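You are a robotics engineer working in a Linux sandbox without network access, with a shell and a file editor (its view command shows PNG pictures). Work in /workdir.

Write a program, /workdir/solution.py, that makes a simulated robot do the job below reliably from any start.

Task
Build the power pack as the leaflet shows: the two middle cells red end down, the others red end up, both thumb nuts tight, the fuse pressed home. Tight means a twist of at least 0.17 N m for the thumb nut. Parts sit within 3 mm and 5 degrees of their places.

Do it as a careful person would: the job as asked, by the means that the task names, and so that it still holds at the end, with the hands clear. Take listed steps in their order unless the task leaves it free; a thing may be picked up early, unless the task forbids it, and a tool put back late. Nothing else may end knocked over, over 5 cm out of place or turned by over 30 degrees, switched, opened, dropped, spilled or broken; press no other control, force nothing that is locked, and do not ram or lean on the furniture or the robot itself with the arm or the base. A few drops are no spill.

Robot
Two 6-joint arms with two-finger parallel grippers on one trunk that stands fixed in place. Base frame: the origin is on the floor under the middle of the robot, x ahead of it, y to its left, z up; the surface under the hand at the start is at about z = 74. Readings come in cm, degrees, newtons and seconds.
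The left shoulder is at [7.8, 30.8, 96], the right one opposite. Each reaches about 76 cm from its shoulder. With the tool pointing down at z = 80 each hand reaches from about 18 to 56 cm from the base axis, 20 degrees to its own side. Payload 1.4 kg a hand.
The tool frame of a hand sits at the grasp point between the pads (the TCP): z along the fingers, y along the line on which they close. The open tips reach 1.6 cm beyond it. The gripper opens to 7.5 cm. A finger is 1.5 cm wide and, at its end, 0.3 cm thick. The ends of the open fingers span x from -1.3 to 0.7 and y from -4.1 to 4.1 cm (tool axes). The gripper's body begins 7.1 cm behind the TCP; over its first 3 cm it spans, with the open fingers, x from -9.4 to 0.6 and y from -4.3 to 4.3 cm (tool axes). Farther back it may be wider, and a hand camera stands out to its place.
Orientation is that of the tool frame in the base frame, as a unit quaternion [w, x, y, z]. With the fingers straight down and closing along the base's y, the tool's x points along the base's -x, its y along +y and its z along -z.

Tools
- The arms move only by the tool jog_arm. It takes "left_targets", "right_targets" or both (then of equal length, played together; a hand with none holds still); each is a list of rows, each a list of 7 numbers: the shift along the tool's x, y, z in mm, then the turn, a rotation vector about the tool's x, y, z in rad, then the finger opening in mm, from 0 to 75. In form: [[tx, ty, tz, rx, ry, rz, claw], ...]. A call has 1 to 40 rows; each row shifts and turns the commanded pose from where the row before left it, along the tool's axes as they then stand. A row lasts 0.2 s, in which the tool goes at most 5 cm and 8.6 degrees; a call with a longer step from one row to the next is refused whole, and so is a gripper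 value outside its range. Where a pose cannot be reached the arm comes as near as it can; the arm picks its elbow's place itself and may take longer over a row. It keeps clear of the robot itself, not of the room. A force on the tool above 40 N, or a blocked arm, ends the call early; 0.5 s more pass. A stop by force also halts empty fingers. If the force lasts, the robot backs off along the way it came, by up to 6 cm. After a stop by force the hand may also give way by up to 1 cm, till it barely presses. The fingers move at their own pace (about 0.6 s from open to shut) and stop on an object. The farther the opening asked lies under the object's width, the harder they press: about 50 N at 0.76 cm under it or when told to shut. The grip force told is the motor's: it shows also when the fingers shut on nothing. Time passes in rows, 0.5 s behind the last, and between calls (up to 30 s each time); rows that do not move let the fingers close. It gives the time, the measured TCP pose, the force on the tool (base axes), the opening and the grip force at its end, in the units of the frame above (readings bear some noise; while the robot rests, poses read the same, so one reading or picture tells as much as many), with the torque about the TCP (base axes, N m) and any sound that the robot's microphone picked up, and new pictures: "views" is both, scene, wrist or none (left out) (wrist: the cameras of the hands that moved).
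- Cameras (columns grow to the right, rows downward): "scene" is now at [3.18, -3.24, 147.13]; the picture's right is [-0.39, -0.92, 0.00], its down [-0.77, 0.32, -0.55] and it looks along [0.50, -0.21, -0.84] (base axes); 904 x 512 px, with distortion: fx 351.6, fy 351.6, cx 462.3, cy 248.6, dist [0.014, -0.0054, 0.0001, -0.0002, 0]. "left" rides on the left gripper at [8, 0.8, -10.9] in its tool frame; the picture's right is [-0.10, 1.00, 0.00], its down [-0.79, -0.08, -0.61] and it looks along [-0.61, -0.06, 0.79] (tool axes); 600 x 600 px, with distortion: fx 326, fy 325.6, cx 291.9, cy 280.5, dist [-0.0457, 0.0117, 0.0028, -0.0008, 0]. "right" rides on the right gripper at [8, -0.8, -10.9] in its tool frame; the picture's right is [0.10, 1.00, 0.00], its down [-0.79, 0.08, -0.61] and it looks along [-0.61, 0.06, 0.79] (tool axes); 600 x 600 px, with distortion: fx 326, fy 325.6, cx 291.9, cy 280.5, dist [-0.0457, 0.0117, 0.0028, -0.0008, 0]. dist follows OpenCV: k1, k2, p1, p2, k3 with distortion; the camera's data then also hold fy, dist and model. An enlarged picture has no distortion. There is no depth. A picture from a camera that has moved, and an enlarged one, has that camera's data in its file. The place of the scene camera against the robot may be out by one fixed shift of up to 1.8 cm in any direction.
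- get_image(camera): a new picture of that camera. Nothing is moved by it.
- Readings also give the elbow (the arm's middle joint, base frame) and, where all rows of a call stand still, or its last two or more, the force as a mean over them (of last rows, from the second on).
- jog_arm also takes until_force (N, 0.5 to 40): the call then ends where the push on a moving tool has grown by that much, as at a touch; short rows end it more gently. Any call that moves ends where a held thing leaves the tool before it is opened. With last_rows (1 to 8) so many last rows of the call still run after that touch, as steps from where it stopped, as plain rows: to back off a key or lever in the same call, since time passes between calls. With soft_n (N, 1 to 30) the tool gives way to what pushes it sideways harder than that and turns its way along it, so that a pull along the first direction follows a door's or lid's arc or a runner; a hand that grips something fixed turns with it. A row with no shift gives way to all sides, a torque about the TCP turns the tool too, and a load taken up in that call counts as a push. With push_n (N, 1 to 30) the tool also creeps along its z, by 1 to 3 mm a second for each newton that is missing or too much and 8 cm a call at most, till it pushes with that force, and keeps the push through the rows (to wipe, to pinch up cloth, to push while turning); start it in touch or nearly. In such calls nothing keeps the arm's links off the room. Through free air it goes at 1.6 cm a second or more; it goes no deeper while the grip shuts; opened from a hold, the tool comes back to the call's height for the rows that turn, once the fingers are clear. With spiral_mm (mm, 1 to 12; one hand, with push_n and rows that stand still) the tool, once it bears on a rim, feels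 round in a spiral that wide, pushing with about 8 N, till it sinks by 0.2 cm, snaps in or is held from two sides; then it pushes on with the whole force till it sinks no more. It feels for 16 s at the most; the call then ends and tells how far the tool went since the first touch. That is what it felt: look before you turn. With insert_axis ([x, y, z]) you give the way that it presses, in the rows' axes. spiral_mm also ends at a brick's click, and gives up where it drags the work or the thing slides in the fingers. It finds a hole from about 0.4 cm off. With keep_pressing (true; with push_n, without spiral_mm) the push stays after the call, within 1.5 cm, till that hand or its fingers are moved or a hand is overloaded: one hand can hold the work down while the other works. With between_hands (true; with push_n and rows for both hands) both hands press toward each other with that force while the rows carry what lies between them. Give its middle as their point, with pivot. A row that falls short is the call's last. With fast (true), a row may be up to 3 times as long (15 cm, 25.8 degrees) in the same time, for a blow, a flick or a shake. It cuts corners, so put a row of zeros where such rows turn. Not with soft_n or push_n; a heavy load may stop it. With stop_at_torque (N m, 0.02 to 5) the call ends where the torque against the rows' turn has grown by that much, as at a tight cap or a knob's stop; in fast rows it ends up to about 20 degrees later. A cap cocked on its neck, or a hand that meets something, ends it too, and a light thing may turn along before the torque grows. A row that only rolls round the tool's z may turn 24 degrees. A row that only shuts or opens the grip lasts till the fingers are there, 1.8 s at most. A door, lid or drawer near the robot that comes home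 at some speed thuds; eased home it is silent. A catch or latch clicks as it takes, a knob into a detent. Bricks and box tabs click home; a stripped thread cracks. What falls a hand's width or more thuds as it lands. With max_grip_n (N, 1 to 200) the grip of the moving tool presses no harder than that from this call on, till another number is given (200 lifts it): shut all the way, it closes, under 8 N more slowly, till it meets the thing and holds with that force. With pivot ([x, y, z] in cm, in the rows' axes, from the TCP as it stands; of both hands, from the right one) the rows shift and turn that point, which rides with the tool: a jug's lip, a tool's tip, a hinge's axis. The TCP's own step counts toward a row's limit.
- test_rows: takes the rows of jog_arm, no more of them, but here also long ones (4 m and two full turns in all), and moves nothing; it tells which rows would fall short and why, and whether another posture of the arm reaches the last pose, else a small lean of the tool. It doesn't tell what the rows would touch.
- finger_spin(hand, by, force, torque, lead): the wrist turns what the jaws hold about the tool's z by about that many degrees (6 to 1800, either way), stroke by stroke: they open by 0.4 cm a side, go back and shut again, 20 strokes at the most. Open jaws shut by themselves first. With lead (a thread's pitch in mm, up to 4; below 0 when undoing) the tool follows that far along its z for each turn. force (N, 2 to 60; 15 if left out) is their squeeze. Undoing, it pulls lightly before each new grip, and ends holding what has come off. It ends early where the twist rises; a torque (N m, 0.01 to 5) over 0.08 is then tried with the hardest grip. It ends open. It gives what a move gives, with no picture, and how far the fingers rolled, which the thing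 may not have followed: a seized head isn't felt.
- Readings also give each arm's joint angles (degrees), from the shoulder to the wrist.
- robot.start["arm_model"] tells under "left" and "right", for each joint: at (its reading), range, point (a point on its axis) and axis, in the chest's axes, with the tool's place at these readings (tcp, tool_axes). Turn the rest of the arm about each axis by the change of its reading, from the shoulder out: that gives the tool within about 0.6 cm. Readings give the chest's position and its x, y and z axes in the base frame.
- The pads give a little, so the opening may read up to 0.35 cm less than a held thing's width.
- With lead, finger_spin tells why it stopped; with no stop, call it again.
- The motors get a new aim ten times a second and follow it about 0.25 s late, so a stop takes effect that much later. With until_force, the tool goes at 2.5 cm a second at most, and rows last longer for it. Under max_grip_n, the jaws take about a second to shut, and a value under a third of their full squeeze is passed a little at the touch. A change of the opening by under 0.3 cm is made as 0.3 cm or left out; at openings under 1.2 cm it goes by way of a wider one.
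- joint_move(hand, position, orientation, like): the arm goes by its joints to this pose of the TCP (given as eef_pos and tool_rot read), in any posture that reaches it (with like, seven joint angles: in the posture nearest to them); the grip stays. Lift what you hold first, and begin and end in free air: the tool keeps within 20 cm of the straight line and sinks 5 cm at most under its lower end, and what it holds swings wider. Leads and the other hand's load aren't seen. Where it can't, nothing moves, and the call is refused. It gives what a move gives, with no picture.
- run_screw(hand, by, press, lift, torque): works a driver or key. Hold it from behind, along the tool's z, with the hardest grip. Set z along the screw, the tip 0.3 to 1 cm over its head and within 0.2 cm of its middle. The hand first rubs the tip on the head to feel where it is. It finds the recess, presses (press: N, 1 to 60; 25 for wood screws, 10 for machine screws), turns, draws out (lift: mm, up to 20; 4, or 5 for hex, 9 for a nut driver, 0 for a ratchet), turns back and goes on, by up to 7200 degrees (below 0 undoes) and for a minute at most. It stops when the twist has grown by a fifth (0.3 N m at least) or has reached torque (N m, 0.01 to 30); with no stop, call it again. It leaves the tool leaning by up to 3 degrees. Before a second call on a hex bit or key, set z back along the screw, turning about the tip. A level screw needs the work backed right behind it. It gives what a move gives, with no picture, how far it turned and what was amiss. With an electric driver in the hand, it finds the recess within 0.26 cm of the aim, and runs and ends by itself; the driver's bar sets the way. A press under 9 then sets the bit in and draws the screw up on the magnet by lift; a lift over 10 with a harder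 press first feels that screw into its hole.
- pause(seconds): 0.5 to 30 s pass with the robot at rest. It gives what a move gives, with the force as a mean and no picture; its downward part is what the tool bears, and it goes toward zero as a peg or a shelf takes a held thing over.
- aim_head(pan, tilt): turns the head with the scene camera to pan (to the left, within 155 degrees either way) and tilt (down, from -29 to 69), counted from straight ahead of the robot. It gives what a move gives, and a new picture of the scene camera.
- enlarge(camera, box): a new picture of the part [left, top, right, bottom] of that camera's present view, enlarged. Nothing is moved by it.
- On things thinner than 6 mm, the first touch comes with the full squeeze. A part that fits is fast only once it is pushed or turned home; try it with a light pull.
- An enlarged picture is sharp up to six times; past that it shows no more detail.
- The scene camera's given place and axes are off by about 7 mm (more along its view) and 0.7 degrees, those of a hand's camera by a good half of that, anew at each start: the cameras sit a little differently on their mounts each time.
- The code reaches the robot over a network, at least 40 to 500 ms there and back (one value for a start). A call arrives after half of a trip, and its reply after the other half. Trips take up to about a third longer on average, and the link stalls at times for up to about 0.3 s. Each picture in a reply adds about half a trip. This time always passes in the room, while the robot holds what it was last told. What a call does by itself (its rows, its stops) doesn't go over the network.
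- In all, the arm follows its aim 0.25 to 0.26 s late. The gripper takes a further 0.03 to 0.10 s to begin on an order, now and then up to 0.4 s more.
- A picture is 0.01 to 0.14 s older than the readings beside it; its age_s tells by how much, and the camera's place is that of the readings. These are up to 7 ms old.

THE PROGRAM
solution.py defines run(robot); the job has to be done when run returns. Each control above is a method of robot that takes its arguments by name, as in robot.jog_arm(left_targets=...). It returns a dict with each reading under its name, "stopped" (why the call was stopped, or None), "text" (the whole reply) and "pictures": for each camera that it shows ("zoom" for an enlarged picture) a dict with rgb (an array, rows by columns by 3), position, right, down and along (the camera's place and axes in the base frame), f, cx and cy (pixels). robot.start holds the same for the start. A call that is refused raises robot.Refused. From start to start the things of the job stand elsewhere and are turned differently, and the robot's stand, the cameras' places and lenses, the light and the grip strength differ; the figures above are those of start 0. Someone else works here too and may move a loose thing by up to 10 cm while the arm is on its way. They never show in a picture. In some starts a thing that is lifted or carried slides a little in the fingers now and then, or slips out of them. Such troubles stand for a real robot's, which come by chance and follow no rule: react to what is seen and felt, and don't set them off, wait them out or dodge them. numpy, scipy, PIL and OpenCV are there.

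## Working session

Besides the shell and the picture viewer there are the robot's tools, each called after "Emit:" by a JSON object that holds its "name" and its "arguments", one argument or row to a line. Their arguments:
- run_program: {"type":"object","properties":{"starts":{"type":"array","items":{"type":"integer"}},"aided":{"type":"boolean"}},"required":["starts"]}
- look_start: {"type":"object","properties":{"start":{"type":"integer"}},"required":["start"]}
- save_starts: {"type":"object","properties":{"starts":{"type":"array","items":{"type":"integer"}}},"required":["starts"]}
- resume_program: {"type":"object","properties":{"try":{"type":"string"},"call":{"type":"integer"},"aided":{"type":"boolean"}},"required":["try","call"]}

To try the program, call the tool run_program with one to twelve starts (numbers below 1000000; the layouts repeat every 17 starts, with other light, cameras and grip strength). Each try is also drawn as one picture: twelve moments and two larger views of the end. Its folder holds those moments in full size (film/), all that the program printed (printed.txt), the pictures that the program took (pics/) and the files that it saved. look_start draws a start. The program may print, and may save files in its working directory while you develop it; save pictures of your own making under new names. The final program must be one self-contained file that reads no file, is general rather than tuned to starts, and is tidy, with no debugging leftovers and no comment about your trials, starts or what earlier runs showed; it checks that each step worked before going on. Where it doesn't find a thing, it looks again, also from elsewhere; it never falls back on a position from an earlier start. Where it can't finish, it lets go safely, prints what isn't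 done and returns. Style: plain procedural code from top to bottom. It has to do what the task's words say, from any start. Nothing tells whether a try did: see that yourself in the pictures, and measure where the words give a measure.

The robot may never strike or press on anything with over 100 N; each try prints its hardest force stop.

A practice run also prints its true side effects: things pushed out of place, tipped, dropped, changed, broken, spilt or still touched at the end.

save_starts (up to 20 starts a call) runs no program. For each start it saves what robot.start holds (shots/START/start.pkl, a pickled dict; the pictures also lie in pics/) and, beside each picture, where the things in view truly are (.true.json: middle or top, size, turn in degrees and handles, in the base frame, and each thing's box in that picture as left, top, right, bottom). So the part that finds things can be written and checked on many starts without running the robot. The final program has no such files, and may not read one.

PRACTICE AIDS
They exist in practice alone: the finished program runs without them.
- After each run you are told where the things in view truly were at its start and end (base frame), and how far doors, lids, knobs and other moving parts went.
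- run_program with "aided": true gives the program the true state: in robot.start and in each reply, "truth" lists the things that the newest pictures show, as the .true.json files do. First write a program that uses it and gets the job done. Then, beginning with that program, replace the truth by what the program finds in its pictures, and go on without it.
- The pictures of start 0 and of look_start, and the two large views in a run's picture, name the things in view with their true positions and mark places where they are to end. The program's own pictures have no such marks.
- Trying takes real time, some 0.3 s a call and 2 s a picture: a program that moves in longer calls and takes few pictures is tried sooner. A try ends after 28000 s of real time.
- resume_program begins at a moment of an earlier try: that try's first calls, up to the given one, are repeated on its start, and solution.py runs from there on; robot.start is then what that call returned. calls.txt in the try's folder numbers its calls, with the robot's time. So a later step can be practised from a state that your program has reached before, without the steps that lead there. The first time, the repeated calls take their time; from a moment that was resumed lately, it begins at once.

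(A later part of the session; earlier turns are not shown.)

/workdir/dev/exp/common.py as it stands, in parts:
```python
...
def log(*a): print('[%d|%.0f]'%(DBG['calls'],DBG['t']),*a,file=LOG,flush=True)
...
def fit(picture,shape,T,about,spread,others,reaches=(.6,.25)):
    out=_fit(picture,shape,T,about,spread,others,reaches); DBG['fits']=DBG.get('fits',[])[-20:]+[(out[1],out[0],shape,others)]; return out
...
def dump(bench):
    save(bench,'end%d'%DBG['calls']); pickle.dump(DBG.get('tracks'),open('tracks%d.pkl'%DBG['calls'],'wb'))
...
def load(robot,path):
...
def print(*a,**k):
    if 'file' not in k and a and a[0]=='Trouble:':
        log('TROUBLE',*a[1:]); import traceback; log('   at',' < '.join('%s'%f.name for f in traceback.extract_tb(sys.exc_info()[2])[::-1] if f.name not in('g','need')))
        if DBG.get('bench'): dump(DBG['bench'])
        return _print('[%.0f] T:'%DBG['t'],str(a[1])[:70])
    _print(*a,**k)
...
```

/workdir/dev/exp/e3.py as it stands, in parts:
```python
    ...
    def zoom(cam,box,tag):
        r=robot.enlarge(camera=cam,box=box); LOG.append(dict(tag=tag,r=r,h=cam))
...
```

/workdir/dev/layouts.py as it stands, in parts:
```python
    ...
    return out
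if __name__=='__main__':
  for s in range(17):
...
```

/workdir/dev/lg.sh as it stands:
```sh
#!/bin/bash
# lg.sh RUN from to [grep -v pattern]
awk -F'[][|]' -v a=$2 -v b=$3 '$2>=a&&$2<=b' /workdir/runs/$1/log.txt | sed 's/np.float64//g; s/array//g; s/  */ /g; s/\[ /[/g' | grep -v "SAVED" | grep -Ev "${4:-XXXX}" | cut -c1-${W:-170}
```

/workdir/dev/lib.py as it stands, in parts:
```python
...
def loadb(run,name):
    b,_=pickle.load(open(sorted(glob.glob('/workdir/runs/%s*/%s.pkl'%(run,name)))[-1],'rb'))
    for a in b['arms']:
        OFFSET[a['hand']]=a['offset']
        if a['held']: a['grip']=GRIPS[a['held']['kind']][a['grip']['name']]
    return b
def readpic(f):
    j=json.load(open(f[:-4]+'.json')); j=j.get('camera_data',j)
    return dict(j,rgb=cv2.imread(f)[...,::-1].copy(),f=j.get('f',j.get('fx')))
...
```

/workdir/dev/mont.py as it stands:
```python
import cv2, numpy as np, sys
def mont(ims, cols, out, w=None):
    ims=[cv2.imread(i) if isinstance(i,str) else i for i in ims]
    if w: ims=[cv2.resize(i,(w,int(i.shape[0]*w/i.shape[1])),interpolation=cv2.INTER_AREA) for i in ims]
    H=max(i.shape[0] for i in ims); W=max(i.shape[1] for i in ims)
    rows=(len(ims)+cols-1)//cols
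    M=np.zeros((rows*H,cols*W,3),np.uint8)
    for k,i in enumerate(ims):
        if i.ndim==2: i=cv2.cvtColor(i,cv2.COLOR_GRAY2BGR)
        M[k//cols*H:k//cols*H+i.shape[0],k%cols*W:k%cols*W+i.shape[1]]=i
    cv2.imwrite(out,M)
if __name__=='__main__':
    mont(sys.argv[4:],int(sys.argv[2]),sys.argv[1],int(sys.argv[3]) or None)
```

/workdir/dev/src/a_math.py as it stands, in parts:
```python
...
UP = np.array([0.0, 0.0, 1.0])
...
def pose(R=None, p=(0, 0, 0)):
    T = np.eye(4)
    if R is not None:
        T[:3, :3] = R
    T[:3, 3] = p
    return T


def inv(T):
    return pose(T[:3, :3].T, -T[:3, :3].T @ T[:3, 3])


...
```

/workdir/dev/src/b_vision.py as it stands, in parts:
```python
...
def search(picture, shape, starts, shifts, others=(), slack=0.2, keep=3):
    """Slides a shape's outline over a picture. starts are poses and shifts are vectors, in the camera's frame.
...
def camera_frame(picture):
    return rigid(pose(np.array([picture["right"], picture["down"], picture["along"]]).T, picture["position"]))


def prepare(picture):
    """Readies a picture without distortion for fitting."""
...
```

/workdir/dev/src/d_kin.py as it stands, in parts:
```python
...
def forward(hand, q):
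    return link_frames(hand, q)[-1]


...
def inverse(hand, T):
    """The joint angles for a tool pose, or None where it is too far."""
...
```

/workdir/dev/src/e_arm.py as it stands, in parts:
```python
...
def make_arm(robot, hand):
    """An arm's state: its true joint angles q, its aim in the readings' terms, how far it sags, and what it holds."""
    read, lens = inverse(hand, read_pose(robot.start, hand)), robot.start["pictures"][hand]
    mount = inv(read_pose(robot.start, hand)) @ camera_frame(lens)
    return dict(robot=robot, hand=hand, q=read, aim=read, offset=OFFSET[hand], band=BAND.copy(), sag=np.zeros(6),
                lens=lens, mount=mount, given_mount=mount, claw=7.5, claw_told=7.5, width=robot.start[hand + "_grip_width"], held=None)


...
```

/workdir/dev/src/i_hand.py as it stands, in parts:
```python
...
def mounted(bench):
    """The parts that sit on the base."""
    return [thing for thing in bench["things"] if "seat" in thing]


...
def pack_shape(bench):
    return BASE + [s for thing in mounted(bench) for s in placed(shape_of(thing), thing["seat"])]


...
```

```bash
cd /workdir/dev; for s in 2 14; do echo; grep -n "== " ../runs/034_start$s/log.txt | tail -3; grep -E "nut left|swing.*press|TROUBLE" ../runs/034_start$s/log.txt | sed 's/np.float64//g; s/array//g; s/  */ /g; s/\[ /[/g' | awk '/nut left/{printf "%s\n",$0;next} /TROUBLE/{print;next} {n=split($0,a," "); s=""; match($0,/swing \[[^]]*\]/); s=substr($0,RSTART+6,RLENGTH-6); printf "   %s lag %s Fz %s T %s\n", s, a[n-4], a[n-1], a[n]}' | cut -c1-90 | tail -62; done
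```

```text
313:[371|991] == seat_part thumb nut 2
354:[409|1080] == g thumb nut 2
423:[488|1336] == seat_part fuse
[311|819] nut left 0.483 [34.03 -0.11] 161.7
   [336. 564.] lag -0.97] Fz 4.0] T 0.04
[316|838] nut left 0.443 [33.98 -0.15] 162.2
   [340. 564.] lag -1.07] Fz 4.3] T 0.09
[321|856] nut left 0.397 [33.98 -0.18] 162.0
   [340. 564.] lag ] Fz 3.0] T 0.09
[326|874] nut left 0.353 [34.01 -0.15] 162.0
   [340. 564.] lag -2.77] Fz 5.1] T 0.18
[331|892] TROUBLE the base is not where it was
[342|924] nut left 0.063 [38.69 4.56] 93.8
   [268. 288.] lag -1.82] Fz 4.4] T 0.2
   [288. 292.] lag -1.86] Fz 13.4] T 0.28
   [292. 296.] lag -2.06] Fz 14.8] T 0.23
   [296. 300.] lag -2.26] Fz 12.8] T 0.35
[352|944] TROUBLE the base is not where it was
[363|975] nut left 0.042 [40.46 4.27] 73.5
   [248. 268.] lag -1.82] Fz 3.5] T 0.31
   [268. 272.] lag -2.56] Fz 11.8] T 0.34
[371|991] nut left 0.036 [42.14 3.73] 55.1
[371|991] > pick_up nut left
[411|1087] nut left 0.621 [42.17 3.55] 55.0
   [20. 124.] lag -0.47] Fz 5.1] T 0.03
[417|1104] nut left 0.567 [42.08 3.49] 55.1
   [256. 484.] lag -95.05] Fz -0.2] T 0.07
[423|1122] nut left 0.634 [42.45 4.87] 53.4
   [252. 480.] lag -1.51] Fz 2.7] T 0.01
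[430|1147] nut left 0.593 [42.78 4.72] 55.6
   [256. 484.] lag -1.09] Fz 5.8] T 0.06
[435|1165] nut left 0.535 [42.81 4.85] 55.8
   [256. 484.] lag -0.45] Fz 6.6] T 0.05
[440|1184] nut left 0.474 [42.87 4.78] 55.6
   [256. 484.] lag -0.86] Fz 4.9] T 0.0
[445|1202] nut left 0.420 [42.78 4.81] 55.6
   [256. 484.] lag -0.15] Fz 5.3] T -0.01
[450|1221] nut left 0.360 [42.8 4.79] 55.5
   [256. 484.] lag -0.45] Fz 5.3] T 0.04
[455|1239] nut left 0.287 [42.77 4.8 ] 55.5
   [256. 484.] lag -0.96] Fz 7.1] T 0.0
[462|1262] nut left 0.217 [42.87 4.8 ] 55.1
   [256. 480.] lag -0.56] Fz 6.7] T 0.02
[467|1281] nut left 0.149 [42.94 4.79] 54.8
   [256. 480.] lag ] Fz 3.2] T 0.01
[472|1299] nut left 0.095 [42.92 4.78] 54.8
   [256. 276.] lag -0.35] Fz 6.2] T -0.02
   [276. 296.] lag -0.68] Fz 5.8] T 0.06
   [296. 305.] lag -0.47] Fz 8.9] T -0.01
   [305. 325.] lag -0.77] Fz 9.1] T 0.05
   [325. 345.] lag -0.76] Fz 9.3] T 0.05
   [345. 365.] lag -1.02] Fz 8.9] T 0.06
   [365. 374.] lag -1.29] Fz 5.8] T 0.12
   [374. 383.] lag -1.88] Fz 9.6] T 0.2
   [383. 387.] lag -2.21] Fz 13.1] T 0.2
   [387. 391.] lag -2.51] Fz 14.1] T 0.28
   [391. 395.] lag -2.87] Fz 10.6] T 0.29
[488|1336] nut left 0.005 [43.01 4.93] 54.9
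[488|1336] TROUBLE no fuse can be picked up
[497|1348] TROUBLE no fuse can be picked up
[504|1355] TROUBLE no fuse can be picked up
[511|1362] TROUBLE no fuse can be picked up
[518|1370] TROUBLE no fuse can be picked up
[525|1377] TROUBLE no fuse can be picked up
[532|1384] TROUBLE no fuse can be picked up

274:[314|802] == seat_part thumb nut 1
561:[552|1350] == g thumb nut 1
638:[638|1642] == seat_part thumb nut 2
[175|486] TROUBLE the fingers do not get round the frame
[190|513] TROUBLE the fingers do not get round the frame
[205|545] TROUBLE the fingers do not get round the frame
[441|1098] TROUBLE the thumb nut 1 does not go into its place
[554|1357] nut left 0.673 [34.65 -1.35] -92.6
   [252. 480.] lag -0.63] Fz 6.5] T 0.04
[560|1380] nut left 0.658 [34.44 -1.28] -95.0
   [252. 476.] lag -0.48] Fz 4.3] T 0.04
[565|1400] nut left 0.550 [34.31 -1.2 ] -96.6
   [248. 476.] lag -0.72] Fz 2.7] T 0.01
[571|1422] nut left 0.519 [34.19 -1.04] -97.2
   [248. 476.] lag -0.83] Fz 4.0] T 0.06
[578|1447] nut left 0.457 [34.14 -1.03] -97.4
   [248. 476.] lag -0.26] Fz 3.7] T -0.02
[584|1470] nut left 0.390 [34.13 -1.04] -97.6
   [248. 476.] lag -0.63] Fz 4.7] T 0.07
[589|1490] nut left 0.353 [34.07 -1. ] -98.3
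   [248. 476.] lag -0.31] Fz 3.5] T 0.06
[596|1515] nut left 0.259 [33.88 -0.98] -99.9
   [248. 472.] lag -0.21] Fz 2.5] T 0.04
[603|1540] nut left 0.209 [33.85 -0.9 ] -99.9
   [244. 472.] lag -0.06] Fz 3.5] T 0.08
[610|1565] nut left 0.129 [33.68 -0.78] -102.4
   [244. 456.] lag -1.31] Fz 6.3] T 0.19
[617|1588] TROUBLE the base is not where it was
[628|1620] nut left 0.061 [29.15 2.99] -163.4
   [272. 292.] lag -1.74] Fz 3.8] T 0.21
   [292. 296.] lag ] Fz 11.1] T 0.21
   [296. 300.] lag -2.41] Fz 12.7] T 0.26
   [300. 304.] lag -2.86] Fz 11.4] T 0.31
[638|1642] nut left 0.057 [29.29 4.86] 175.2
[641|1654] TROUBLE there is no room for the fingers round the nut
[650|1668] TROUBLE no nut can be picked up
[657|1677] TROUBLE no nut can be picked up
[664|1686] TROUBLE no nut can be picked up
[671|1695] TROUBLE no nut can be picked up
[678|1704] TROUBLE no nut can be picked up
[685|1713] TROUBLE no nut can be picked up
```

```bash
cd /workdir/dev; W=200 ./lg.sh 034_start2 409 426 "XXX"; W=200 ./lg.sh 034_start14 165 222 "pack score|hold|trim"
```

```text
[409|1080] pack score [0.76] change [0.03 0.02 -0.01 -0.06 0.14 0.25]
[409|1080] SEAT nut [0.05 0.12 0.13] tilt 0.6 [0.76, 0.77]
[409|1080] == g thumb nut 2
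[409|1080] > tighten thumb nut 2
[411|1087] pack score [0.77] change [0.2 0.01 0.06 0.44 0.08 -0.15]
[411|1087] nut left 0.621 [42.17 3.55] 55.0
[412|1092] swing [-104. 20.] {} w 3.86 off [0.07 -0.04 -0.14 0.01 -0.05 0.03] [4.9, -2.1, 0.8] 0.01
[414|1098] swing [20. 124.] {'press': 6} w 2.19 off [-0.09 -0.08 0.06 -0.01 -0.32 -0.47] [-1.6, 1.1, 5.1] 0.03
[416|1104] swing [123. 20.] {} w 3.86 off [-0.02 0.04 -0.03 -0.14 -0.12 0.02] [1.7, -0.6, 0.0] -0.03
[417|1104] pack score [0.73] change [-0.11 0.07 -0.01 -0.36 -0.16 0.07]
[417|1104] nut left 0.567 [42.08 3.49] 55.1
[419|1111] TEXT left hand out of reach, approached as far as the arm can: row 18 (row 18: joint 6 at its end (1 is at the shoulder); short by 0.1 cm and 5.0 degrees)
[420|1117] swing [256. 484.] {'press': 6} w 2.19 off [1.58 0.98 -0.17 -0.83 0.38 -95.05] [6.0, -2.2, -0.2] 0.07
[422|1122] TEXT left hand out of reach, approached as far as the arm can: row 4 (row 4: joint 6 at its end (1 is at the shoulder); short by 0.3 cm and 22.0 degrees)
[422|1122] swing [296. 256.] {} w 3.89 off [-1.59 -0.98 -2.92 -0.33 -4.6 -6.43] [6.3, -1.8, 1.1] -0.02
[423|1122] pack score [0.48, 0.76, 0.48] change [1.36 0.45 0. 0.4 0.22 -1.71]
[423|1122] nut left 0.634 [42.45 4.87] 53.4
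[424|1127] swing [248. 252.] {} w 3.89 off [-0.15 -0.5 -0.05 1.07 1.02 -2.51] [-2.1, 0.8, -1.1] 0.07
[425|1129] swing [250. 252.] {} w 3.89 off [-0.31 -0.05 0.46 -0.18 0.01 -1.84] [-1.1, 0.3, -0.8] 0.0
[165|462] SINK True [0.05 0. -0.07 0.08 0.1 -0.04] [-1.7, -0.7, -0.1]
[168|466] SEAT cell [0.15 -0. -0.14] tilt 2.3 [0.73, 0.92]
[168|466] == seat_part spacer frame
[168|466] > pick_up frame left
[171|477] locate frame True [1.0] moved [-0.21 -0.2 -0.1 ] turn [0.42 0.25 -0.29] at [23.34 13.88 73.96]
[173|482] TEXT left hand out of reach, approached as far as the arm can: row 5 (row 5: the arm would meet the robot's body; short by 0.3 cm and 0.0 degrees)
[175|486] TEXT left hand out of reach, approached as far as the arm can: row 1 (row 1: the arm would meet the robot's body; short by 0.7 cm and 1.0 degrees)
[175|486] grasp left frame lean 10 miss [0.42 0.05 2.03 0.1 0.29 -0.93] w 7.36 q [-45. 12. 143. 16. 6. 33.]
[175|486] TROUBLE the fingers do not get round the frame
[175|486] at grasp < grasp < pick_up < fetch < seat_part < persist
[175|486] > clear_hands
[179|496] > survey
[184|497] locate board True [0.91] moved [-0.01 0.01 0.03] turn [-0.08 -0.1 -0.01] at [33.9 -21.95 74.7 ]
[184|497] locate rest True [0.92] moved [0.03 -0.03 -0.05] turn [-0.23 -0.23 0.11] at [32.06 -20.96 73.94]
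[184|497] locate wide cap True [0.95] moved [-0.04 0.06 0.12] turn [0.17 0. -0.07] at [35.95 -35.23 74.16]
[184|497] locate narrow cap True [1.0] moved [0.07 -0.01 -0.1 ] turn [-0.1 -0.19 -0.02] at [45.19 -6.29 73.88]
[184|497] locate frame True [0.98] moved [0.21 0.19 0.13] turn [-0.37 -0.14 0.27] at [23.55 14.07 74.09]
[184|497] locate fuse True [0.85, 0.47, 0.85] moved [0.11 -0.17 -0.38] turn [1.5 0.08 0.17] at [22.7 -31.93 74.02]
[184|497] locate nut True [0.8] moved [0.04 -0.01 -0.1 ] turn [-0.18 -0.71 0.02] at [21.39 -3.51 73.89]
[184|497] locate nut True [0.79] moved [0.04 -0.01 -0.08] turn [-0.42 -0.29 0.84] at [23. -8.1 73.92]
[184|497] found [] missing []
[184|497] > pick_up frame left
[185|506] TEXT left hand out of reach, approached as far as the arm can: row 14 (row 14: the arm would meet the robot's body; short by 0.6 cm and 2.0 degrees)
[186|506] locate frame True [1.0] moved [-0.26 -0.04 -0.13] turn [0.39 -0.2 -0.42] at [23.29 14.02 73.96]
[187|508] TEXT left hand out of reach, approached as far as the arm can: row 2 (row 2: the arm would meet the robot's body; short by 0.4 cm and 2.0 degrees)
[188|509] TEXT left hand out of reach, approached as far as the arm can: row 1 (row 1: the arm would meet the robot's body; short by 0.5 cm and 1.0 degrees)
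[190|513] TEXT left hand out of reach, approached as far as the arm can: row 1 (row 1: the arm would meet the robot's body; short by 0.7 cm and 1.0 degrees)
[190|513] grasp left frame lean 10 miss [0.19 -0.26 5.23 1.63 1.22 0.59] w 7.36 q [-43. 4. 143. 23. 5. 33.]
[190|513] TROUBLE the fingers do not get round the frame
[190|513] at grasp < grasp < pick_up < fetch < seat_part < persist
[190|513] > clear_hands
[194|523] > survey
[199|525] locate board True [0.91] moved [0. -0. -0.01] turn [0.01 -0.03 -0.01] at [33.91 -21.96 74.69]
[199|525] locate rest True [0.92] moved [0.01 -0. -0.01] turn [-0.06 -0.03 0.01] at [32.07 -20.96 73.92]
[199|525] locate wide cap True [0.95] moved [-0.01 0.01 0.03] turn [0.01 -0.02 0.01] at [35.94 -35.21 74.18]
[199|525] locate narrow cap True [0.99] moved [0.03 -0.01 -0.06] turn [-0.13 -0.11 -0.07] at [45.22 -6.29 73.82]
[199|525] locate frame True [0.98] moved [0.26 0.05 0.13] turn [-0.4 0.15 0.44] at [23.55 14.07 74.09]
[199|525] locate fuse True [0.88] moved [0.08 -0.14 -0.3 ] turn [0.96 0. 0.3 ] at [22.78 -32.07 73.72]
[199|525] locate nut True [0.82] moved [0.07 -0.02 -0.13] turn [-0.77 -1.2 3.78] at [21.46 -3.53 73.76]
[199|525] locate nut True [0.8] moved [0.05 -0.02 -0.12] turn [-0.44 -0.43 -3.31] at [23.04 -8.12 73.79]
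[199|525] found [] missing []
[199|525] > pick_up frame left
[201|534] locate frame True [1.0] moved [-0.19 -0.14 -0.13] turn [0.27 0.01 -0.22] at [23.37 13.93 73.96]
[205|545] grasp left frame lean 10 miss [-0.65 -0.77 0.85 2.27 -2.18 0.32] w 7.36 q [-44. 16. 143. 13. 2. 32.]
[205|545] TROUBLE the fingers do not get round the frame
[205|545] at grasp < grasp < pick_up < fetch < seat_part < persist
[205|545] > clear_hands
[209|555] > survey
[214|556] locate board True [0.91] moved [0. -0. -0.] turn [-0.05 0.07 0.01] at [33.91 -21.96 74.69]
[214|556] locate rest True [0.93] moved [-0. 0. 0.] turn [0.03 0. 0. ] at [32.06 -20.96 73.92]
[214|556] locate wide cap True [0.96] moved [-0.02 0.02 0.03] turn [0.08 -0.02 -0.04] at [35.92 -35.2 74.22]
[214|556] locate narrow cap True [1.0] moved [0.02 -0. -0.03] turn [-0.13 -0.09 -0.06] at [45.24 -6.3 73.8 ]
[214|556] locate frame True [0.98] moved [0.22 0.18 0.12] turn [-0.3 -0. -0.07] at [23.59 14.11 74.08]
[214|556] locate fuse True [0.9] moved [0.05 -0.09 -0.19] turn [0.62 0. 0.41] at [22.83 -32.15 73.53]
[214|556] locate nut True [0.84] moved [0.05 -0.01 -0.08] turn [-0.21 -1.19 1.98] at [21.51 -3.53 73.68]
[214|556] locate nut True [0.8] moved [0.06 -0.02 -0.12] turn [-0.52 -0.78 -7.34] at [23.11 -8.14 73.67]
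[214|556] found [] missing []
[214|556] > pick_up frame left
[216|566] locate frame True [1.0] moved [-0.25 -0.19 -0.12] turn [0.45 0.13 -0.27] at [23.34 13.92 73.96]
[221|579] grasp left frame lean 10 miss [-0.24 -0.21 -0. 0.61 -0.93 0.24] w 5.82 q [-44. 18. 143. 11. 5. 32.]
```

```bash
cd /workdir/dev; W=140 ./lg.sh 034_start14 314 552 "hold|trim|pack score" | head -60; grep -v "^$" ../runs/034_start2/calls.txt | sed -n '418,422p' | cut -c1-200
```

```text
[314|802] SEAT board [-0.01 0. -0.01] tilt 0.4 [0.76, 0.92]
[314|802] == seat_part thumb nut 1
[314|802] > pick_up nut right
[316|810] locate nut True [0.95] moved [-0.27 -0.04 0.63] turn [0.72 0.63 -0.73] at [22.84 -8.18 74.3 ]
[316|810] locate nut True [0.94] moved [-0.25 -0.05 0.58] turn [1.07 0.71 -2.26] at [21.27 -3.59 74.26]
[319|818] grasp right nut lean 10 miss [0.11 0.01 -0.1 -0.05 0.03 -0.01] w 2.26 q [55. 22. 134. 15. -4. -31.]
[329|842] ENTER thumb nut 1 [0 0] False [-0.07 -0.11 0.79 -0.04 0.63 -0.03] [-4.9, -6.5, -0.8]
[337|860] ENTER thumb nut 1 [0 0] False [-0.13 -0.05 0.77 -0.09 -0.09 0.1 ] [-4.4, -4.4, -0.1]
[345|878] ENTER thumb nut 1 [0.08 0. ] False [0.12 0.14 0.79 -0.05 -0.06 -0.23] [-0.5, -0.6, 2.6]
[355|901] ENTER thumb nut 1 [-0.08 0. ] False [-0.14 0.08 0.8 0.29 0.29 0.04] [0.4, 0.7, 1.5]
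[363|919] ENTER thumb nut 1 [0. 0.08] False [-0.03 0.13 0.8 0.03 0.26 -0.11] [-3.7, -3.1, 1.4]
[380|958] ENTER thumb nut 1 [-0. -0.08] False [-0.61 0.51 0.54 -0.46 -0.46 -0.03] [-5.7, -7.8, -1.4]
[394|990] ENTER thumb nut 1 [0.06 0.06] False [0.06 0.03 0.77 -0.66 -0.51 -0.04] [-0.7, -0.7, 2.3]
[400|1004] ENTER thumb nut 1 [-0.06 -0.06] False [-0.04 -0.01 0.78 -0.19 0.04 -0.02] [-4.0, -3.8, 0.3]
[408|1022] ENTER thumb nut 1 [0.15 0. ] False [0.21 0.09 0.77 -0.26 -0.15 0.36] [-0.8, -1.7, 2.2]
[414|1036] ENTER thumb nut 1 [-0.15 0. ] False [-0.17 0.05 0.82 -0.07 0.06 0.15] [-2.9, -2.9, 1.6]
[420|1050] ENTER thumb nut 1 [0. 0.15] False [-0.01 0.11 0.78 -0.14 -0.08 0.23] [-1.3, -1.8, 3.2]
[424|1059] ENTER thumb nut 1 [-0. -0.15] False [0. -0.08 0.8 -0.06 0.1 0.24] [-0.9, -2.2, 2.9]
[434|1082] ENTER thumb nut 1 [0.11 0.11] False [0. 0.11 0.8 0.03 0.24 0.09] [0.5, 0.2, 3.5]
[440|1096] ENTER thumb nut 1 [-0.11 -0.11] False [-0.06 -0.04 0.79 0.02 0.19 0.04] [-0.5, -0.6, 2.2]
[441|1098] TROUBLE the thumb nut 1 does not go into its place
[441|1098] at seat_part < persist
[441|1098] > clear_hands
[445|1108] > survey
[450|1110] locate rest True [0.89] moved [0.45 -0.09 -0.01] turn [-0.14 0.1 -0.05] at [32.06 -20.97 73.9 ]
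[450|1110] locate fuse True [0.91] moved [0.03 -0.06 -0.15] turn [0.21 -0.06 0.38] at [22.86 -32.22 73.38]
[450|1110] locate nut True [0.84] moved [0.15 0.09 -0.14] turn [-0.44 -1.3 6.35] at [21.42 -3.5 74.12]
[450|1110] found [] missing []
[460|1139] ENTER thumb nut 1 [0 0] False [-0.06 0.1 0.79 0.05 0.28 0.05] [-2.1, -2.2, 2.1]
[464|1148] ENTER thumb nut 1 [0 0] False [-0.14 -0.06 0.78 0.06 0.29 0.24] [-4.3, -5.0, 1.1]
[474|1171] ENTER thumb nut 1 [0.08 0. ] False [0.08 0.06 0.76 1.1 2.06 0.25] [-1.8, -2.0, 2.6]
[480|1185] ENTER thumb nut 1 [-0.08 0. ] False [-0.06 -0.05 0.75 -0.04 -0.55 0.2 ] [0.7, 0.7, 2.8]
[488|1204] ENTER thumb nut 1 [0. 0.08] False [-0.02 0.09 0.77 0.22 -0.05 0.15] [-2.4, -3.3, 1.6]
[492|1213] ENTER thumb nut 1 [-0. -0.08] False [-0.09 -0.08 0.77 0.91 0.93 0.29] [-5.8, -7.5, 0.3]
[496|1223] ENTER thumb nut 1 [0.06 0.06] False [0.03 0.03 0.79 0.17 0.05 -0.03] [-1.6, -2.9, 0.7]
[502|1237] ENTER thumb nut 1 [-0.06 -0.06] False [-0.14 -0.03 0.8 0.06 0.05 0.14] [-2.4, -3.8, 0.2]
[519|1276] ENTER thumb nut 1 [0.15 0. ] False [-0.15 0.24 0.72 0.25 -0.27 0.3 ] [-6.4, -9.1, -0.5]
[536|1315] ENTER thumb nut 1 [-0.15 0. ] False [-0.31 0.24 0.72 -0.4 -0.36 -0.08] [-3.3, -3.8, -0.1]
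[542|1329] ENTER thumb nut 1 [0. 0.15] False [0.01 0.1 0.72 -0.01 -0.01 0.17] [-3.5, -3.7, 1.9]
[548|1343] ENTER thumb nut 1 [-0. -0.15] True [0.17 -0.22 0.1 -0.35 -0.61 -0.22] [-5.4, -5.7, -1.6]
[549|1346] SINK True [0.17 -0.14 0.1 -0.2 -0.65 -0.32] [2.4, 3.8, 2.4]
[552|1350] SEAT nut [0.22 -0.16 0.25] tilt 0.7 [0.84, 0.67]
[552|1350] == g thumb nut 1
[552|1350] > tighten thumb nut 1
418 1106.5 s jog_arm
419 1111.0 s jog_arm
420 1116.9 s jog_arm
421 1120.6 s jog_arm
422 1122.5 s jog_arm
```

```bash
cd /workdir/dev; cat show.py | head -30; ls ../runs/034_start14/d*_3[2-4]?.jpg ../runs/034_start14/d*_55?.jpg; W=140 ./lg.sh 034_start14 319 345 "XXX"
```

```text
import sys,glob,cv2
sys.path.insert(0,'/workdir/dev')
from mont import mont
run=sorted(glob.glob('/workdir/runs/*%s*'%sys.argv[1]))[-1]
fs=[]
for a in sys.argv[2:]:
    if a.isdigit(): fs+=glob.glob(run+'/d%03d_*.jpg'%int(a))
    elif '-' in a and a.replace('-','').isdigit(): 
        x,y=map(int,a.split('-')); fs+=[f for k in range(x,y+1) for f in glob.glob(run+'/d%03d_*.jpg'%k)]
    else: fs+=sorted(glob.glob(run+'/'+a))
print([f.split('/')[-1] for f in fs])
n=len(fs); cols=1 if n==1 else 2 if n<=4 else 3 if n<=9 else 4
mont([cv2.imread(f) for f in fs],cols,'/workdir/dev/a.png',{1:800,2:560,3:430,4:350}[cols])
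../runs/034_start14/d073_321.jpg
../runs/034_start14/d074_323.jpg
../runs/034_start14/d075_326.jpg
../runs/034_start14/d076_328.jpg
../runs/034_start14/d077_332.jpg
../runs/034_start14/d078_334.jpg
../runs/034_start14/d079_336.jpg
../runs/034_start14/d080_340.jpg
../runs/034_start14/d081_342.jpg
../runs/034_start14/d082_344.jpg
../runs/034_start14/d083_348.jpg
../runs/034_start14/d156_552.jpg
../runs/034_start14/d157_554.jpg
[319|818] grasp right nut lean 10 miss [0.11 0.01 -0.1 -0.05 0.03 -0.01] w 2.26 q [55. 22. 134. 15. -4. -31.]
[321|821] hold nut score [0.77, 0.95] change [-0.01 0. -0.04 -0.16 -0.05 0.08] vs grip [0.11 0. -0.14 -0.16 -0.02 0.08] w 2.26
[323|827] hold nut score [0.89, 0.96] change [-0.03 -0. 0.06 0.28 0.34 -0.04] vs grip [0.08 -0. -0.07 0.13 0.32 0.04] w 2.26
[323|827] pack score [0.72] change [-0.07 0.17 -0.01 -0.03 0.23 -0.02]
[326|834] hold nut score [0.87, 0.88] change [-0. 0. -0. -0. 0. -0.] vs grip [0.08 -0. -0.07 0.13 0.32 0.04] w 2.26
[326|834] pack score [0.75] change [-0.04 -0.11 -0. 0.11 0.05 0.07]
[326|834] trim [-0.04 -0.12] -0.15
[328|838] hold nut score [0.86, 0.86] change [-0. -0. 0. -0. 0. -0.] vs grip [0.08 -0. -0.07 0.13 0.32 0.04] w 2.26
[328|838] pack score [0.75] change [0.01 0. -0.01 -0.03 -0.01 0.02]
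[328|838] trim [-0.04 -0.04] -0.14
[329|842] ENTER thumb nut 1 [0 0] False [-0.07 -0.11 0.79 -0.04 0.63 -0.03] [-4.9, -6.5, -0.8]
[332|847] hold nut score [0.84, 0.84] change [-0. 0. -0. -0. -0. 0.] vs grip [0.08 -0. -0.07 0.13 0.32 0.04] w 2.26
[332|847] pack score [0.74] change [0.05 0.09 -0.01 0. 0.18 -0.15]
[332|847] trim [-0.14 0. ] -0.06
[334|852] hold nut score [0.84, 0.86] change [-0. 0. -0. -0. -0. 0.] vs grip [0.08 -0. -0.07 0.13 0.32 0.04] w 2.26
[334|852] pack score [0.76] change [-0.01 -0.03 0.04 -0.01 -0.08 0.1 ]
[334|852] trim [0.29 0.02] -0.07
[336|856] hold nut score [0.88, 0.89] change [-0. 0. 0. 0. -0. 0.] vs grip [0.08 -0. -0.07 0.13 0.32 0.04] w 2.26
[336|856] pack score [0.74] change [-0.02 0.02 -0.01 0.09 0.05 -0.12]
[336|856] trim [-0.06 0.02] -0.05
[337|860] ENTER thumb nut 1 [0 0] False [-0.13 -0.05 0.77 -0.09 -0.09 0.1 ] [-4.4, -4.4, -0.1]
[340|866] hold nut score [0.85, 0.87] change [-0. 0. 0. -0. 0. 0.] vs grip [0.08 -0. -0.07 0.13 0.32 0.04] w 2.26
[340|866] pack score [0.74] change [0.03 0.01 0. -0.04 -0. 0. ]
[340|866] trim [-0.11 0.21] 0.03
[342|870] hold nut score [0.83, 0.84] change [-0. -0. 0. -0. -0. -0.] vs grip [0.08 -0. -0.07 0.13 0.32 0.04] w 2.26
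[342|870] pack score [0.75] change [-0.02 -0.04 -0.01 0. 0.01 0.06]
[342|870] trim [0.04 0.14] 0.02
[344|875] hold nut score [0.8, 0.81] change [-0. 0. 0. -0. -0. -0.] vs grip [0.08 -0. -0.07 0.13 0.32 0.04] w 2.26
[344|875] pack score [0.74] change [-0.06 -0.05 -0.02 -0.03 -0.02 0.12]
[344|875] trim [0.05 0.03] 0.03
[345|878] ENTER thumb nut 1 [0.08 0. ] False [0.12 0.14 0.79 -0.05 -0.06 -0.23] [-0.5, -0.6, 2.6]
```

```bash
cd /workdir/dev; python3 - <<'E'
import cv2,numpy as np
R='/workdir/runs/034_start14/'
ims=[cv2.imread(R+f) for f in ('d074_323.jpg','d076_328.jpg','d156_552.jpg')]
print([i.shape for i in ims])
cv2.imwrite('a.png',np.hstack(ims))
E
```

```text
[(600, 600, 3), (600, 600, 3), (600, 600, 3)]
```

View /workdir/dev/a.png

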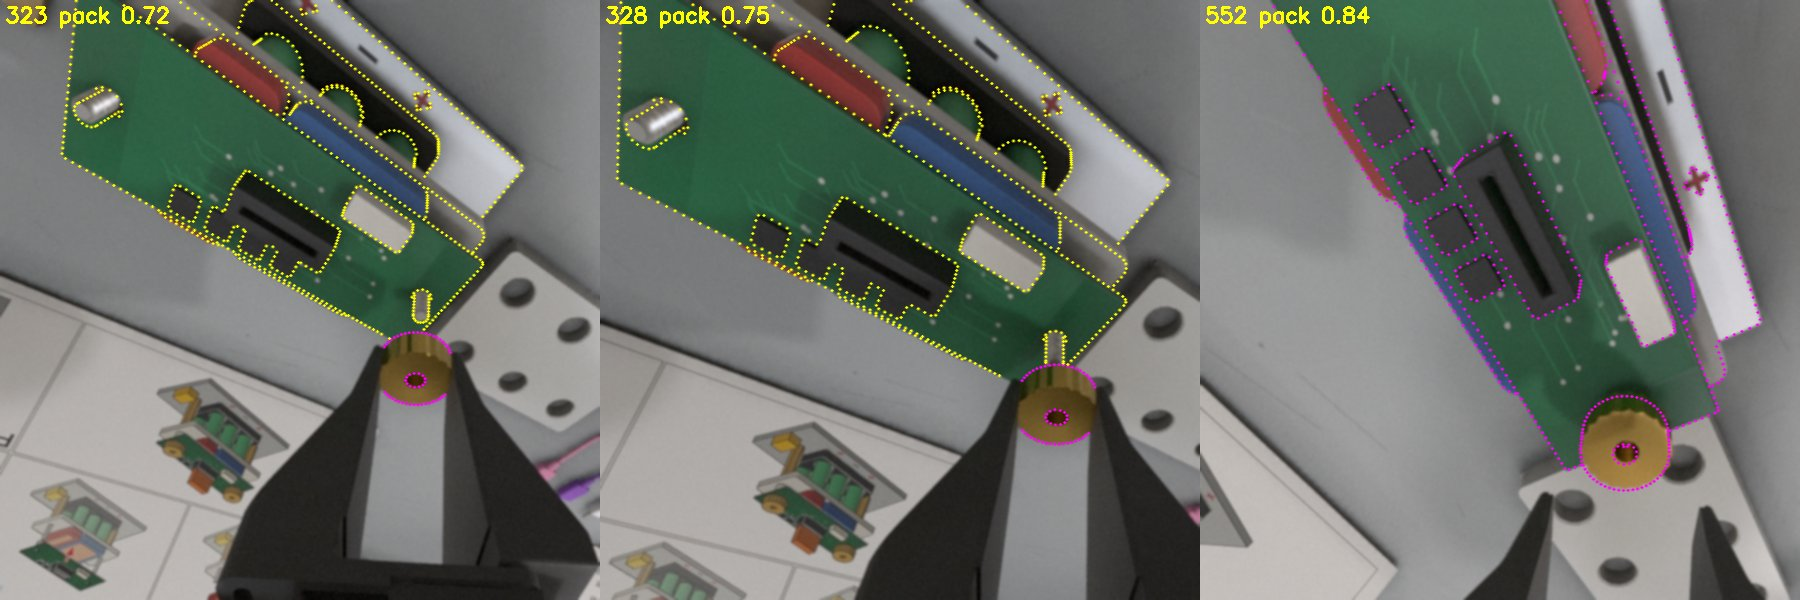

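```bash
cd /workdir/dev; cat lib.py; python3 - <<'E'
import pickle,numpy as np,glob
for s in (1,2,6,14):
    out=[]
    for k in range(17):
        try: b,c=pickle.load(open('/workdir/runs/034_start%d/s%d.pkl'%(s,k),'rb'))
        except FileNotFoundError: continue
        T=b['base']['pose']; out.append('%d:%.2f/%.1f'%(k,(T@[0,0,8,1])[2]-82,np.degrees(np.arccos(T[2,2]))))
    print(s,' '.join(out))
E
grep -h SEAT ../runs/034_start*/log.txt | grep -v cell | sed 's/  */ /g' | cut -d']' -f2- | sort | cut -c1-80
```

```text
import glob,pickle,sys,time,os,json
for _f in sorted(glob.glob('/workdir/dev/src/*.py')): exec(compile(open(_f).read(),_f,'exec'))
np.set_printoptions(precision=2,suppress=True,linewidth=200)
sys.path.insert(0,'/workdir/dev')
from mont import mont
def overlay(pic,items,others=(),crop=True,scale=1,gamma=0.8):
    im=(255*(np.clip(pic['image'],0,255)/255)**gamma).astype(np.uint8)[...,::-1].copy()
    if scale!=1: im=cv2.resize(im,None,fx=scale,fy=scale,interpolation=cv2.INTER_CUBIC)
    U=[]
    for k,(shape,T) in enumerate(items):
        p,o,c,b=contour(shape,T,others); uv=(project(pic,move_points(T,p))+.5)*scale-.5; U.append(uv)
        for u in uv:
            if abs(u).max()<5000: cv2.circle(im,(int(u[0]*16),int(u[1]*16)),12,[(255,0,255),(0,255,255),(255,255,0)][k%3],-1,cv2.LINE_AA,4)
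    if crop and sum(len(u) for u in U):
        U=np.concatenate(U); a=np.maximum(U.min(0)-25,0).astype(int); b=(U.max(0)+25).astype(int)
        if (b-a).min()>10 and a[0]<im.shape[1]-10 and a[1]<im.shape[0]-10: im=im[a[1]:b[1],a[0]:b[0]]
    return im
def undist(p,zoom=1.5,box=None):
    h,w=p['rgb'].shape[:2]; K=np.array([[p['f'],0,p['cx']],[0,p['fy'],p['cy']],[0,0,1]]); K2=K.copy(); K2[1,1]=p['f']; K2[:2]*=zoom
    m=cv2.initUndistortRectifyMap(K,np.array(p['dist']),None,K2,(int(w*zoom),int(h*zoom)),cv2.CV_32FC1)
    return dict(p,rgb=cv2.remap(p['rgb'],*m,cv2.INTER_CUBIC),f=K2[0,0],cx=K2[0,2],cy=K2[1,2])
def loadb(run,name):
    b,_=pickle.load(open(sorted(glob.glob('/workdir/runs/%s*/%s.pkl'%(run,name)))[-1],'rb'))
    for a in b['arms']:
        OFFSET[a['hand']]=a['offset']
        if a['held']: a['grip']=GRIPS[a['held']['kind']][a['grip']['name']]
    return b
def readpic(f):
    j=json.load(open(f[:-4]+'.json')); j=j.get('camera_data',j)
    return dict(j,rgb=cv2.imread(f)[...,::-1].copy(),f=j.get('f',j.get('fx')))
class Replay:
    def __init__(s,run,k=0):
        fs=sorted(glob.glob(sorted(glob.glob('/workdir/runs/%s*'%run))[-1]+'/pics/*.png')); i=[n for n,f in enumerate(fs) if 'scene' in f and '/000' not in f][k]; s.fs=fs[i:]
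    def aim_head(s,**k): return dict(pictures=dict(scene=readpic(s.fs.pop(0))))
    def enlarge(s,**k): return dict(pictures=dict(zoom=readpic(s.fs.pop(0))))
1 0:-0.01/0.0 1:-0.02/0.2 2:0.01/0.8 3:-0.01/0.9 4:0.04/0.5 5:0.03/1.0 6:0.02/0.6 7:0.07/0.8 8:0.10/0.4 9:0.19/0.5 10:0.09/0.2 11:-0.02/1.0 12:0.02/0.5 13:-0.04/0.8 14:-0.07/0.3 15:-0.14/0.3 16:-0.04/0.7
2 0:-0.01/0.0 1:0.03/0.4 2:0.09/0.4 3:0.06/0.6 4:0.15/0.7 5:0.09/0.3 6:0.18/0.4 7:0.15/0.4 8:0.18/0.3 9:0.19/0.3 10:0.23/0.2 11:0.09/0.9 12:0.14/0.9 13:0.13/0.9 14:-0.02/0.2 15:-0.00/0.2
6 0:-0.00/0.0 1:0.06/0.4 2:0.19/0.7 3:0.18/0.7 4:0.26/0.6 5:0.13/0.5 6:0.22/0.2 7:0.19/0.2 8:0.15/0.4 9:0.17/0.4 10:0.28/1.1 11:0.14/0.9 12:0.12/0.1 13:0.16/2.2 14:0.04/2.3
14 0:-0.00/0.0 1:-0.00/0.0 2:-0.03/0.7 3:0.04/0.3 4:0.09/0.5 5:0.05/0.3 6:0.15/0.6 7:0.14/0.4 8:0.10/0.8 9:0.16/0.4 10:0.11/0.5 11:-0.01/0.7 12:0.01/0.4 13:-0.06/0.6
 SEAT board [ 0.02 -0.01 0. ] tilt 0.5 [0.76, 0.91]
 SEAT board [ 0.02 -0.05 0.03] tilt 1.1 [0.72, 0.9]
 SEAT board [-0.01 0. -0.01] tilt 0.4 [0.76, 0.92]
 SEAT board [-0.02 -0.02 -0. ] tilt 0.6 [0.73, 0.89]
 SEAT frame [ 0.03 -0. -0.08] tilt 0.4 [0.8, 0.78]
 SEAT frame [-0. 0.03 -0.05] tilt 0.2 [0.73, 0.75, 0.74]
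 SEAT frame [-0.02 -0.03 -0.05] tilt 0.2 [0.69, 0.69, 0.89]
 SEAT frame [-0.06 0.04 0.09] tilt 1.1 [0.74, 0.75, 0.75, 0.75]
 SEAT fuse [0.12 0.01 0.18] tilt 0.5 [0.7, 0.98]
 SEAT narrow cap [-0. -0.01 0. ] tilt 2.4 [0.67, 0.67, 0.28, 0.3, 0.51, 0.51]
 SEAT narrow cap [-0.01 0. -0.03] tilt 0.3 [0.8, 0.98]
 SEAT narrow cap [-0.03 0. 0. ] tilt 1.1 [0.75, 0.93]
 SEAT narrow cap [-0.05 0.03 0.07] tilt 0.5 [0.7, 0.69, 0.67, 0.98]
 SEAT nut [ 0.22 -0.16 0.25] tilt 0.7 [0.84, 0.67]
 SEAT nut [-0.06 0.02 0.15] tilt 0.2 [0.83, 0.91]
 SEAT nut [-0.13 0.11 0.21] tilt 1.3 [0.78, 0.78]
 SEAT nut [-0.14 0.09 0.17] tilt 1.3 [0.71, 0.85]
 SEAT nut [0.05 0.12 0.13] tilt 0.6 [0.76, 0.77]
 SEAT nut [0.08 0.03 0.27] tilt 0.5 [0.7, 0.69, 0.36, 0.94]
 SEAT nut [0.12 0.05 0.29] tilt 0.5 [0.71, 0.88]
 SEAT wide cap [-0.01 -0. 0.02] tilt 0.6 [0.75, 0.94]
 SEAT wide cap [-0.02 0. -0.02] tilt 0.1 [0.72, 0.86]
 SEAT wide cap [-0.05 -0. -0.05] tilt 0.3 [0.73, 0.99]
 SEAT wide cap [-0.05 0. 0.06] tilt 0.2 [0.81, 1.0]
```

```bash
cd /workdir/dev; grep -h -A3 "> pick_up" ../runs/034_start*/log.txt | grep locate | sed 's/  */ /g; s/\[ /[/g' | awk '{k=$3; if($4=="cap")k=k"cap"; z=$NF; if(z=="]") z=$(NF-1); sub(/\]/,"",z); a[k]=a[k]" "z} END{for(k in a) print k":"a[k]}'; grep -h "hold nut\|hold fuse" ../runs/034_start{1,2,6}/log.txt | grep -v "change \[ *-*0\. " | sed 's/  */ /g' | cut -c1-150; ls ../runs/034_start1/pics | wc -l; ls ../runs/034_start1/pics | tail -4; sed -n 1,40p dims.py
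```

```text
board: 74.57 74.41 74.68 74.76 74.76 74.84
nut: 74.02 74.13 74.37 74.3 74.26 74.15 74.23 74.2 74.29 74. 74.25 74.31 74.06 74.15 74.18 74.19
cell: 74.09 74.1 74.57 74.34 74.42 74.56 73.72 74.03 73.99 74.03 73.95 74.07 74.04 73.8 73.77 74.15 74.16 73.94 74.02 74.1 74.05 74.01 74.15 74.22 74.08 73.87 73.81 74.03 73.73 74.1 73.7 73.52 73.94
rest: 73.91 73.93 73.89
widecap: 74.03 73.96 73.92 73.84 74.06 73.98
narrowcap: 74.13 73.81 74.03 73.95
frame: 74.57 73.96 73.96 73.96 73.96 74.06 73.96
fuse: 74.5 74.78 74.45
[292|662] hold nut score [0.9, 0.98] change [-0.03 0.03 0.04 -0.12 -0.49 0.03] vs grip [-0.07 0.03 -0.04 -0.12 -0.68 0.03] w 2.3
[294|667] hold nut score [0.88, 0.94] change [ 0.02 -0.01 0. 0.19 -0.47 -0.01] vs grip [-0.05 0.02 -0.04 0.08 -1.15 0.02] w 2.3
[480|1200] hold fuse score [0.57, 0.95] change [-0.08 0.05 0.03 -0.02 0.11 -0.08] vs grip [-0.18 0.05 0.02 -0.02 -0.01 -0.08] w 2.79
[492|1231] hold fuse score [0.34, 1.0] change [-0.05 0.07 -0.04 0.4 -0.14 0.3 ] vs grip [-0.04 0.07 -0.02 0.4 -0.06 0.3 ] w 2.79
[506|1268] hold fuse score [0.47, 0.96] change [ 0.19 0.05 -0. 0.94 -0.61 -0.19] vs grip [-0.02 0.05 0.17 0.94 -0.87 -0.2 ] w 0.78
[35|115] hold nut score [0.94, 0.99] change [ 0.02 -0.01 -0.04 0.12 -0.25 -0.01] vs grip [-0.06 -0.01 -0.04 0.12 -0.18 -0.01] w 2.3
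[379|1015] hold nut score [0.63, 1.0] change [ 0.02 -0.01 0.07 0.35 -0.29 -0.08] vs grip [ 0.01 -0.01 0.07 0.35 -0.37 -0.08] w 2.27
[59|156] hold nut score [0.2, 0.98] change [ 0.09 -0. 0.05 -0.1 -0.25 -0.05] vs grip [ 0.11 -0. 0.11 -0.1 0.25 -0.05] w 2.23
[71|186] hold nut score [0.5, 0.99] change [ 0.09 0.03 -0. 0.1 -0.69 -0.03] vs grip [ 0.08 0.03 -0.06 0.1 -0.76 -0.03] w 2.16
[334|776] hold nut score [0.99, 0.99] change [-0.02 0.01 0.03 -0.05 -0.05 -0.05] vs grip [-0.18 0.01 -0.09 -0.05 -0.41 -0.05] w 2.23
[336|781] hold nut score [0.36, 0.93] change [-0.08 -0.02 0.03 -0.07 -0.97 0.08] vs grip [-0.26 -0.01 -0.06 -0.12 -1.38 0.03] w 2.16
[341|790] hold nut score [0.22, 0.92] change [ 0.02 0.02 0.13 -0.07 1.26 0.03] vs grip [-0.24 0.01 0.07 -0.2 -0.11 0.05] w 2.16
[474|1136] hold nut score [0.68, 0.96] change [-0.01 0.02 0.08 -0.15 0.21 0.04] vs grip [-0.1 0.02 0.03 -0.15 0.12 0.04] w 2.27
[476|1141] hold nut score [0.76, 0.94] change [-0.06 0.01 0.03 -0.16 -0.08 0.11] vs grip [-0.16 0.02 0.05 -0.31 0.03 0.15] w 2.23
284
569_zoom.json
569_zoom.png
579_zoom.json
579_zoom.png
from lib import *
from scipy.spatial import cKDTree
def fit_dims(make,p0,views,free,iters=4,prior=0.1,spread=(2,2,2,5,5,5)):
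    """views: list of dict(pic,T,G)."""
    p=dict(p0); names=list(free)
    for it in range(iters):
        S=make(p); P=[make({**p,n:p[n]+1e-3}) for n in names]
        A=np.eye(len(names)+1)/prior**2; b=np.array([(p0[n]-p[n])/prior**2 for n in names]+[0]); rs=[];sc=[]
        A[-1,-1]=1
        for v in views:
            pic=v['pic']; T,s,n=refine(pic,S,v['T'],v['T'],v.get('spread',spread),v['G'],reach=0.2); v['T']=T; sc.append(s)
            pts,out,c,bh=contour(S,T,v['G']); q=move_points(T,pts); uv=project(pic,q); k=in_picture(pic,uv)
            pts,out,c,bh,q,uv=[x[k] for x in (pts,out,c,bh,q,uv)]
            nr=unit(project(pic,q+0.01*out@T[:3,:3].T)-uv)
            off,m=edge_candidates(pic,uv,nr,c,bh,5); sig=max(1.2,0.04*pic['f']/T[2,3])
            w=m*np.exp(-.5*(off/sig)**2); j=w.argmax(1); r=off[np.arange(len(j)),j]; w=w.max(1); w=w/(w+.15)
            g=pic['f']/q[:,2:]*np.c_[nr,-(nr*q[:,:2]).sum(1)/q[:,2]]@T[:3,:3]
            Jp=np.c_[g,np.cross(pts,g)]; Jd=[]
            for S2 in P:
                p2=contour(S2,T,v['G'])[0]; d,i=cKDTree(p2).query(pts)
                Jd.append(np.where(d<0.01,((p2[i]-pts)*g).sum(1)/1e-3,0))
            L=lambda s:sample(pic['image'],(uv+s*nr)[None])[0].sum(1)
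            Jd.append(np.tanh(3*np.log((L(3)+20)/(L(-3)+20))))
            Jd=np.array(Jd).T; W=w[:,None]
            sp=np.array(v.get('spread',spread),float); sp[3:]=np.radians(sp[3:])
            Hpp=Jp.T@(W*Jp)+np.diag(1/sp**2); Hpd=Jp.T@(W*Jd); X=np.linalg.solve(Hpp,Hpd)
            A+=Jd.T@(W*Jd)-Hpd.T@X; b+=Jd.T@(w*r)-X.T@(Jp.T@(w*r)); rs.append(np.sqrt((w*r*r).sum()/w.sum()))
        d=np.linalg.solve(A,b)
        for n,x in zip(names,d): p[n]+=x
        print(it,'rms %.3f score %.3f bias px %.2f'%(np.mean(rs),np.mean(sc),d[-1]),{n:round(float(p[n]),3) for n in names})
    return p
```

```bash
cd /workdir/dev; head -12 ../runs/034_start1/calls.txt; tail -2 ../runs/034_start1/calls.txt; ls ../runs/034_start1/pics | head -20 | tr '\n' ' '; cat ../runs/034_start1/pics/569_zoom.json
```

```text
1 2.9 s jog_arm
2 5.4 s jog_arm
3 6.7 s aim_head
4 6.9 s enlarge
5 7.3 s enlarge
6 7.6 s enlarge
7 7.9 s enlarge
8 14.1 s jog_arm
9 14.3 s enlarge
10 18.5 s jog_arm
11 18.6 s enlarge
12 23.2 s jog_arm
524 1300.7 s jog_arm
525 1304.7 s jog_arm
000_left.json 000_left.png 000_right.json 000_right.png 000_scene.json 000_scene.png 004_scene.json 004_scene.png 005_zoom.json 005_zoom.png 006_zoom.json 006_zoom.png 007_zoom.json 007_zoom.png 008_zoom.json 008_zoom.png 011_zoom.json 011_zoom.png 013_zoom.json 013_zoom.png {"position": [34.88, -31.64, 99.26], "right": [-0.9609, 0.2767, -0.0106], "down": [0.2133, 0.7643, 0.6086], "along": [0.1765, 0.5825, -0.7934], "f": 634.7, "cx": 260.1, "cy": 532.4, "age_s": 0.048}
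```

```bash
cd /workdir/dev; cat > an28.py <<'E'
from lib import *
import re
from multiprocessing import Pool
def job(a):
    run,call,f,k,tight=a
    b=loadb(run,'s%d'%k); nxt=os.path.exists('/workdir/runs/%s/s%d.pkl'%(run,k+1))
    p=readpic(f); G=camera_frame(p); best=None
    for arm in b['arms']:
        read=inverse(arm['hand'],G@inv(arm['given_mount']))
        if read is None: continue
        F=forward(arm['hand'],read+arm['offset'])@arm['mount']
        for B in [b['base']['pose']]+([loadb(run,'s%d'%(k+1))['base']['pose']] if nxt else []):
            pic=dict(prepare(p),frame=F); T,s=fit(pic,pack_shape(b),B,B@pose(p=5*UP),(.6,.6,.4,1.5,1.5,3),[],(.5,.2))
            if best is None or s>best[0]: best=(s,inv(F)@T,T,arm['hand'])
    if best and best[0]>.55: return dict(run=run,call=call,f=f,k=k,T=best[1],W=best[2],hand=best[3],s=best[0],seats=[(t['kind'],t['seat']) for t in mounted(b)])
if __name__=='__main__':
    jobs=[]
    for run in ['034_start%d'%s for s in (1,2,6,14)]:
        R='/workdir/runs/'+run; calls=[int(l.split()[0]) for l in open(R+'/calls.txt') if 'enlarge' in l]; fs=dict(zip(calls,sorted(glob.glob(R+'/pics/*zoom.png'))))
        k=-1; n={}
        for l in open(R+'/log.txt'):
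            m=re.search(r'SAVED s(\d+)',l)
            if m: k=int(m.group(1))
            if 'pack score' in l and k>=1:
                c=int(l[1:l.index('|')]); n[k]=n.get(k,0)+1
                if c in fs and n[k]<=(8 if k>=10 else 2): jobs.append((run,c,fs[c],k,0))
    print(len(jobs)); V=[v for v in Pool(4).map(job,jobs) if v]; print(len(V)); pickle.dump(V,open('an28.pkl','wb'))
E
nproc; time OMP_NUM_THREADS=1 python3 an28.py
```

```text
2
197
105
real	1m26.134s
user	2m43.259s
sys	0m1.427s
```

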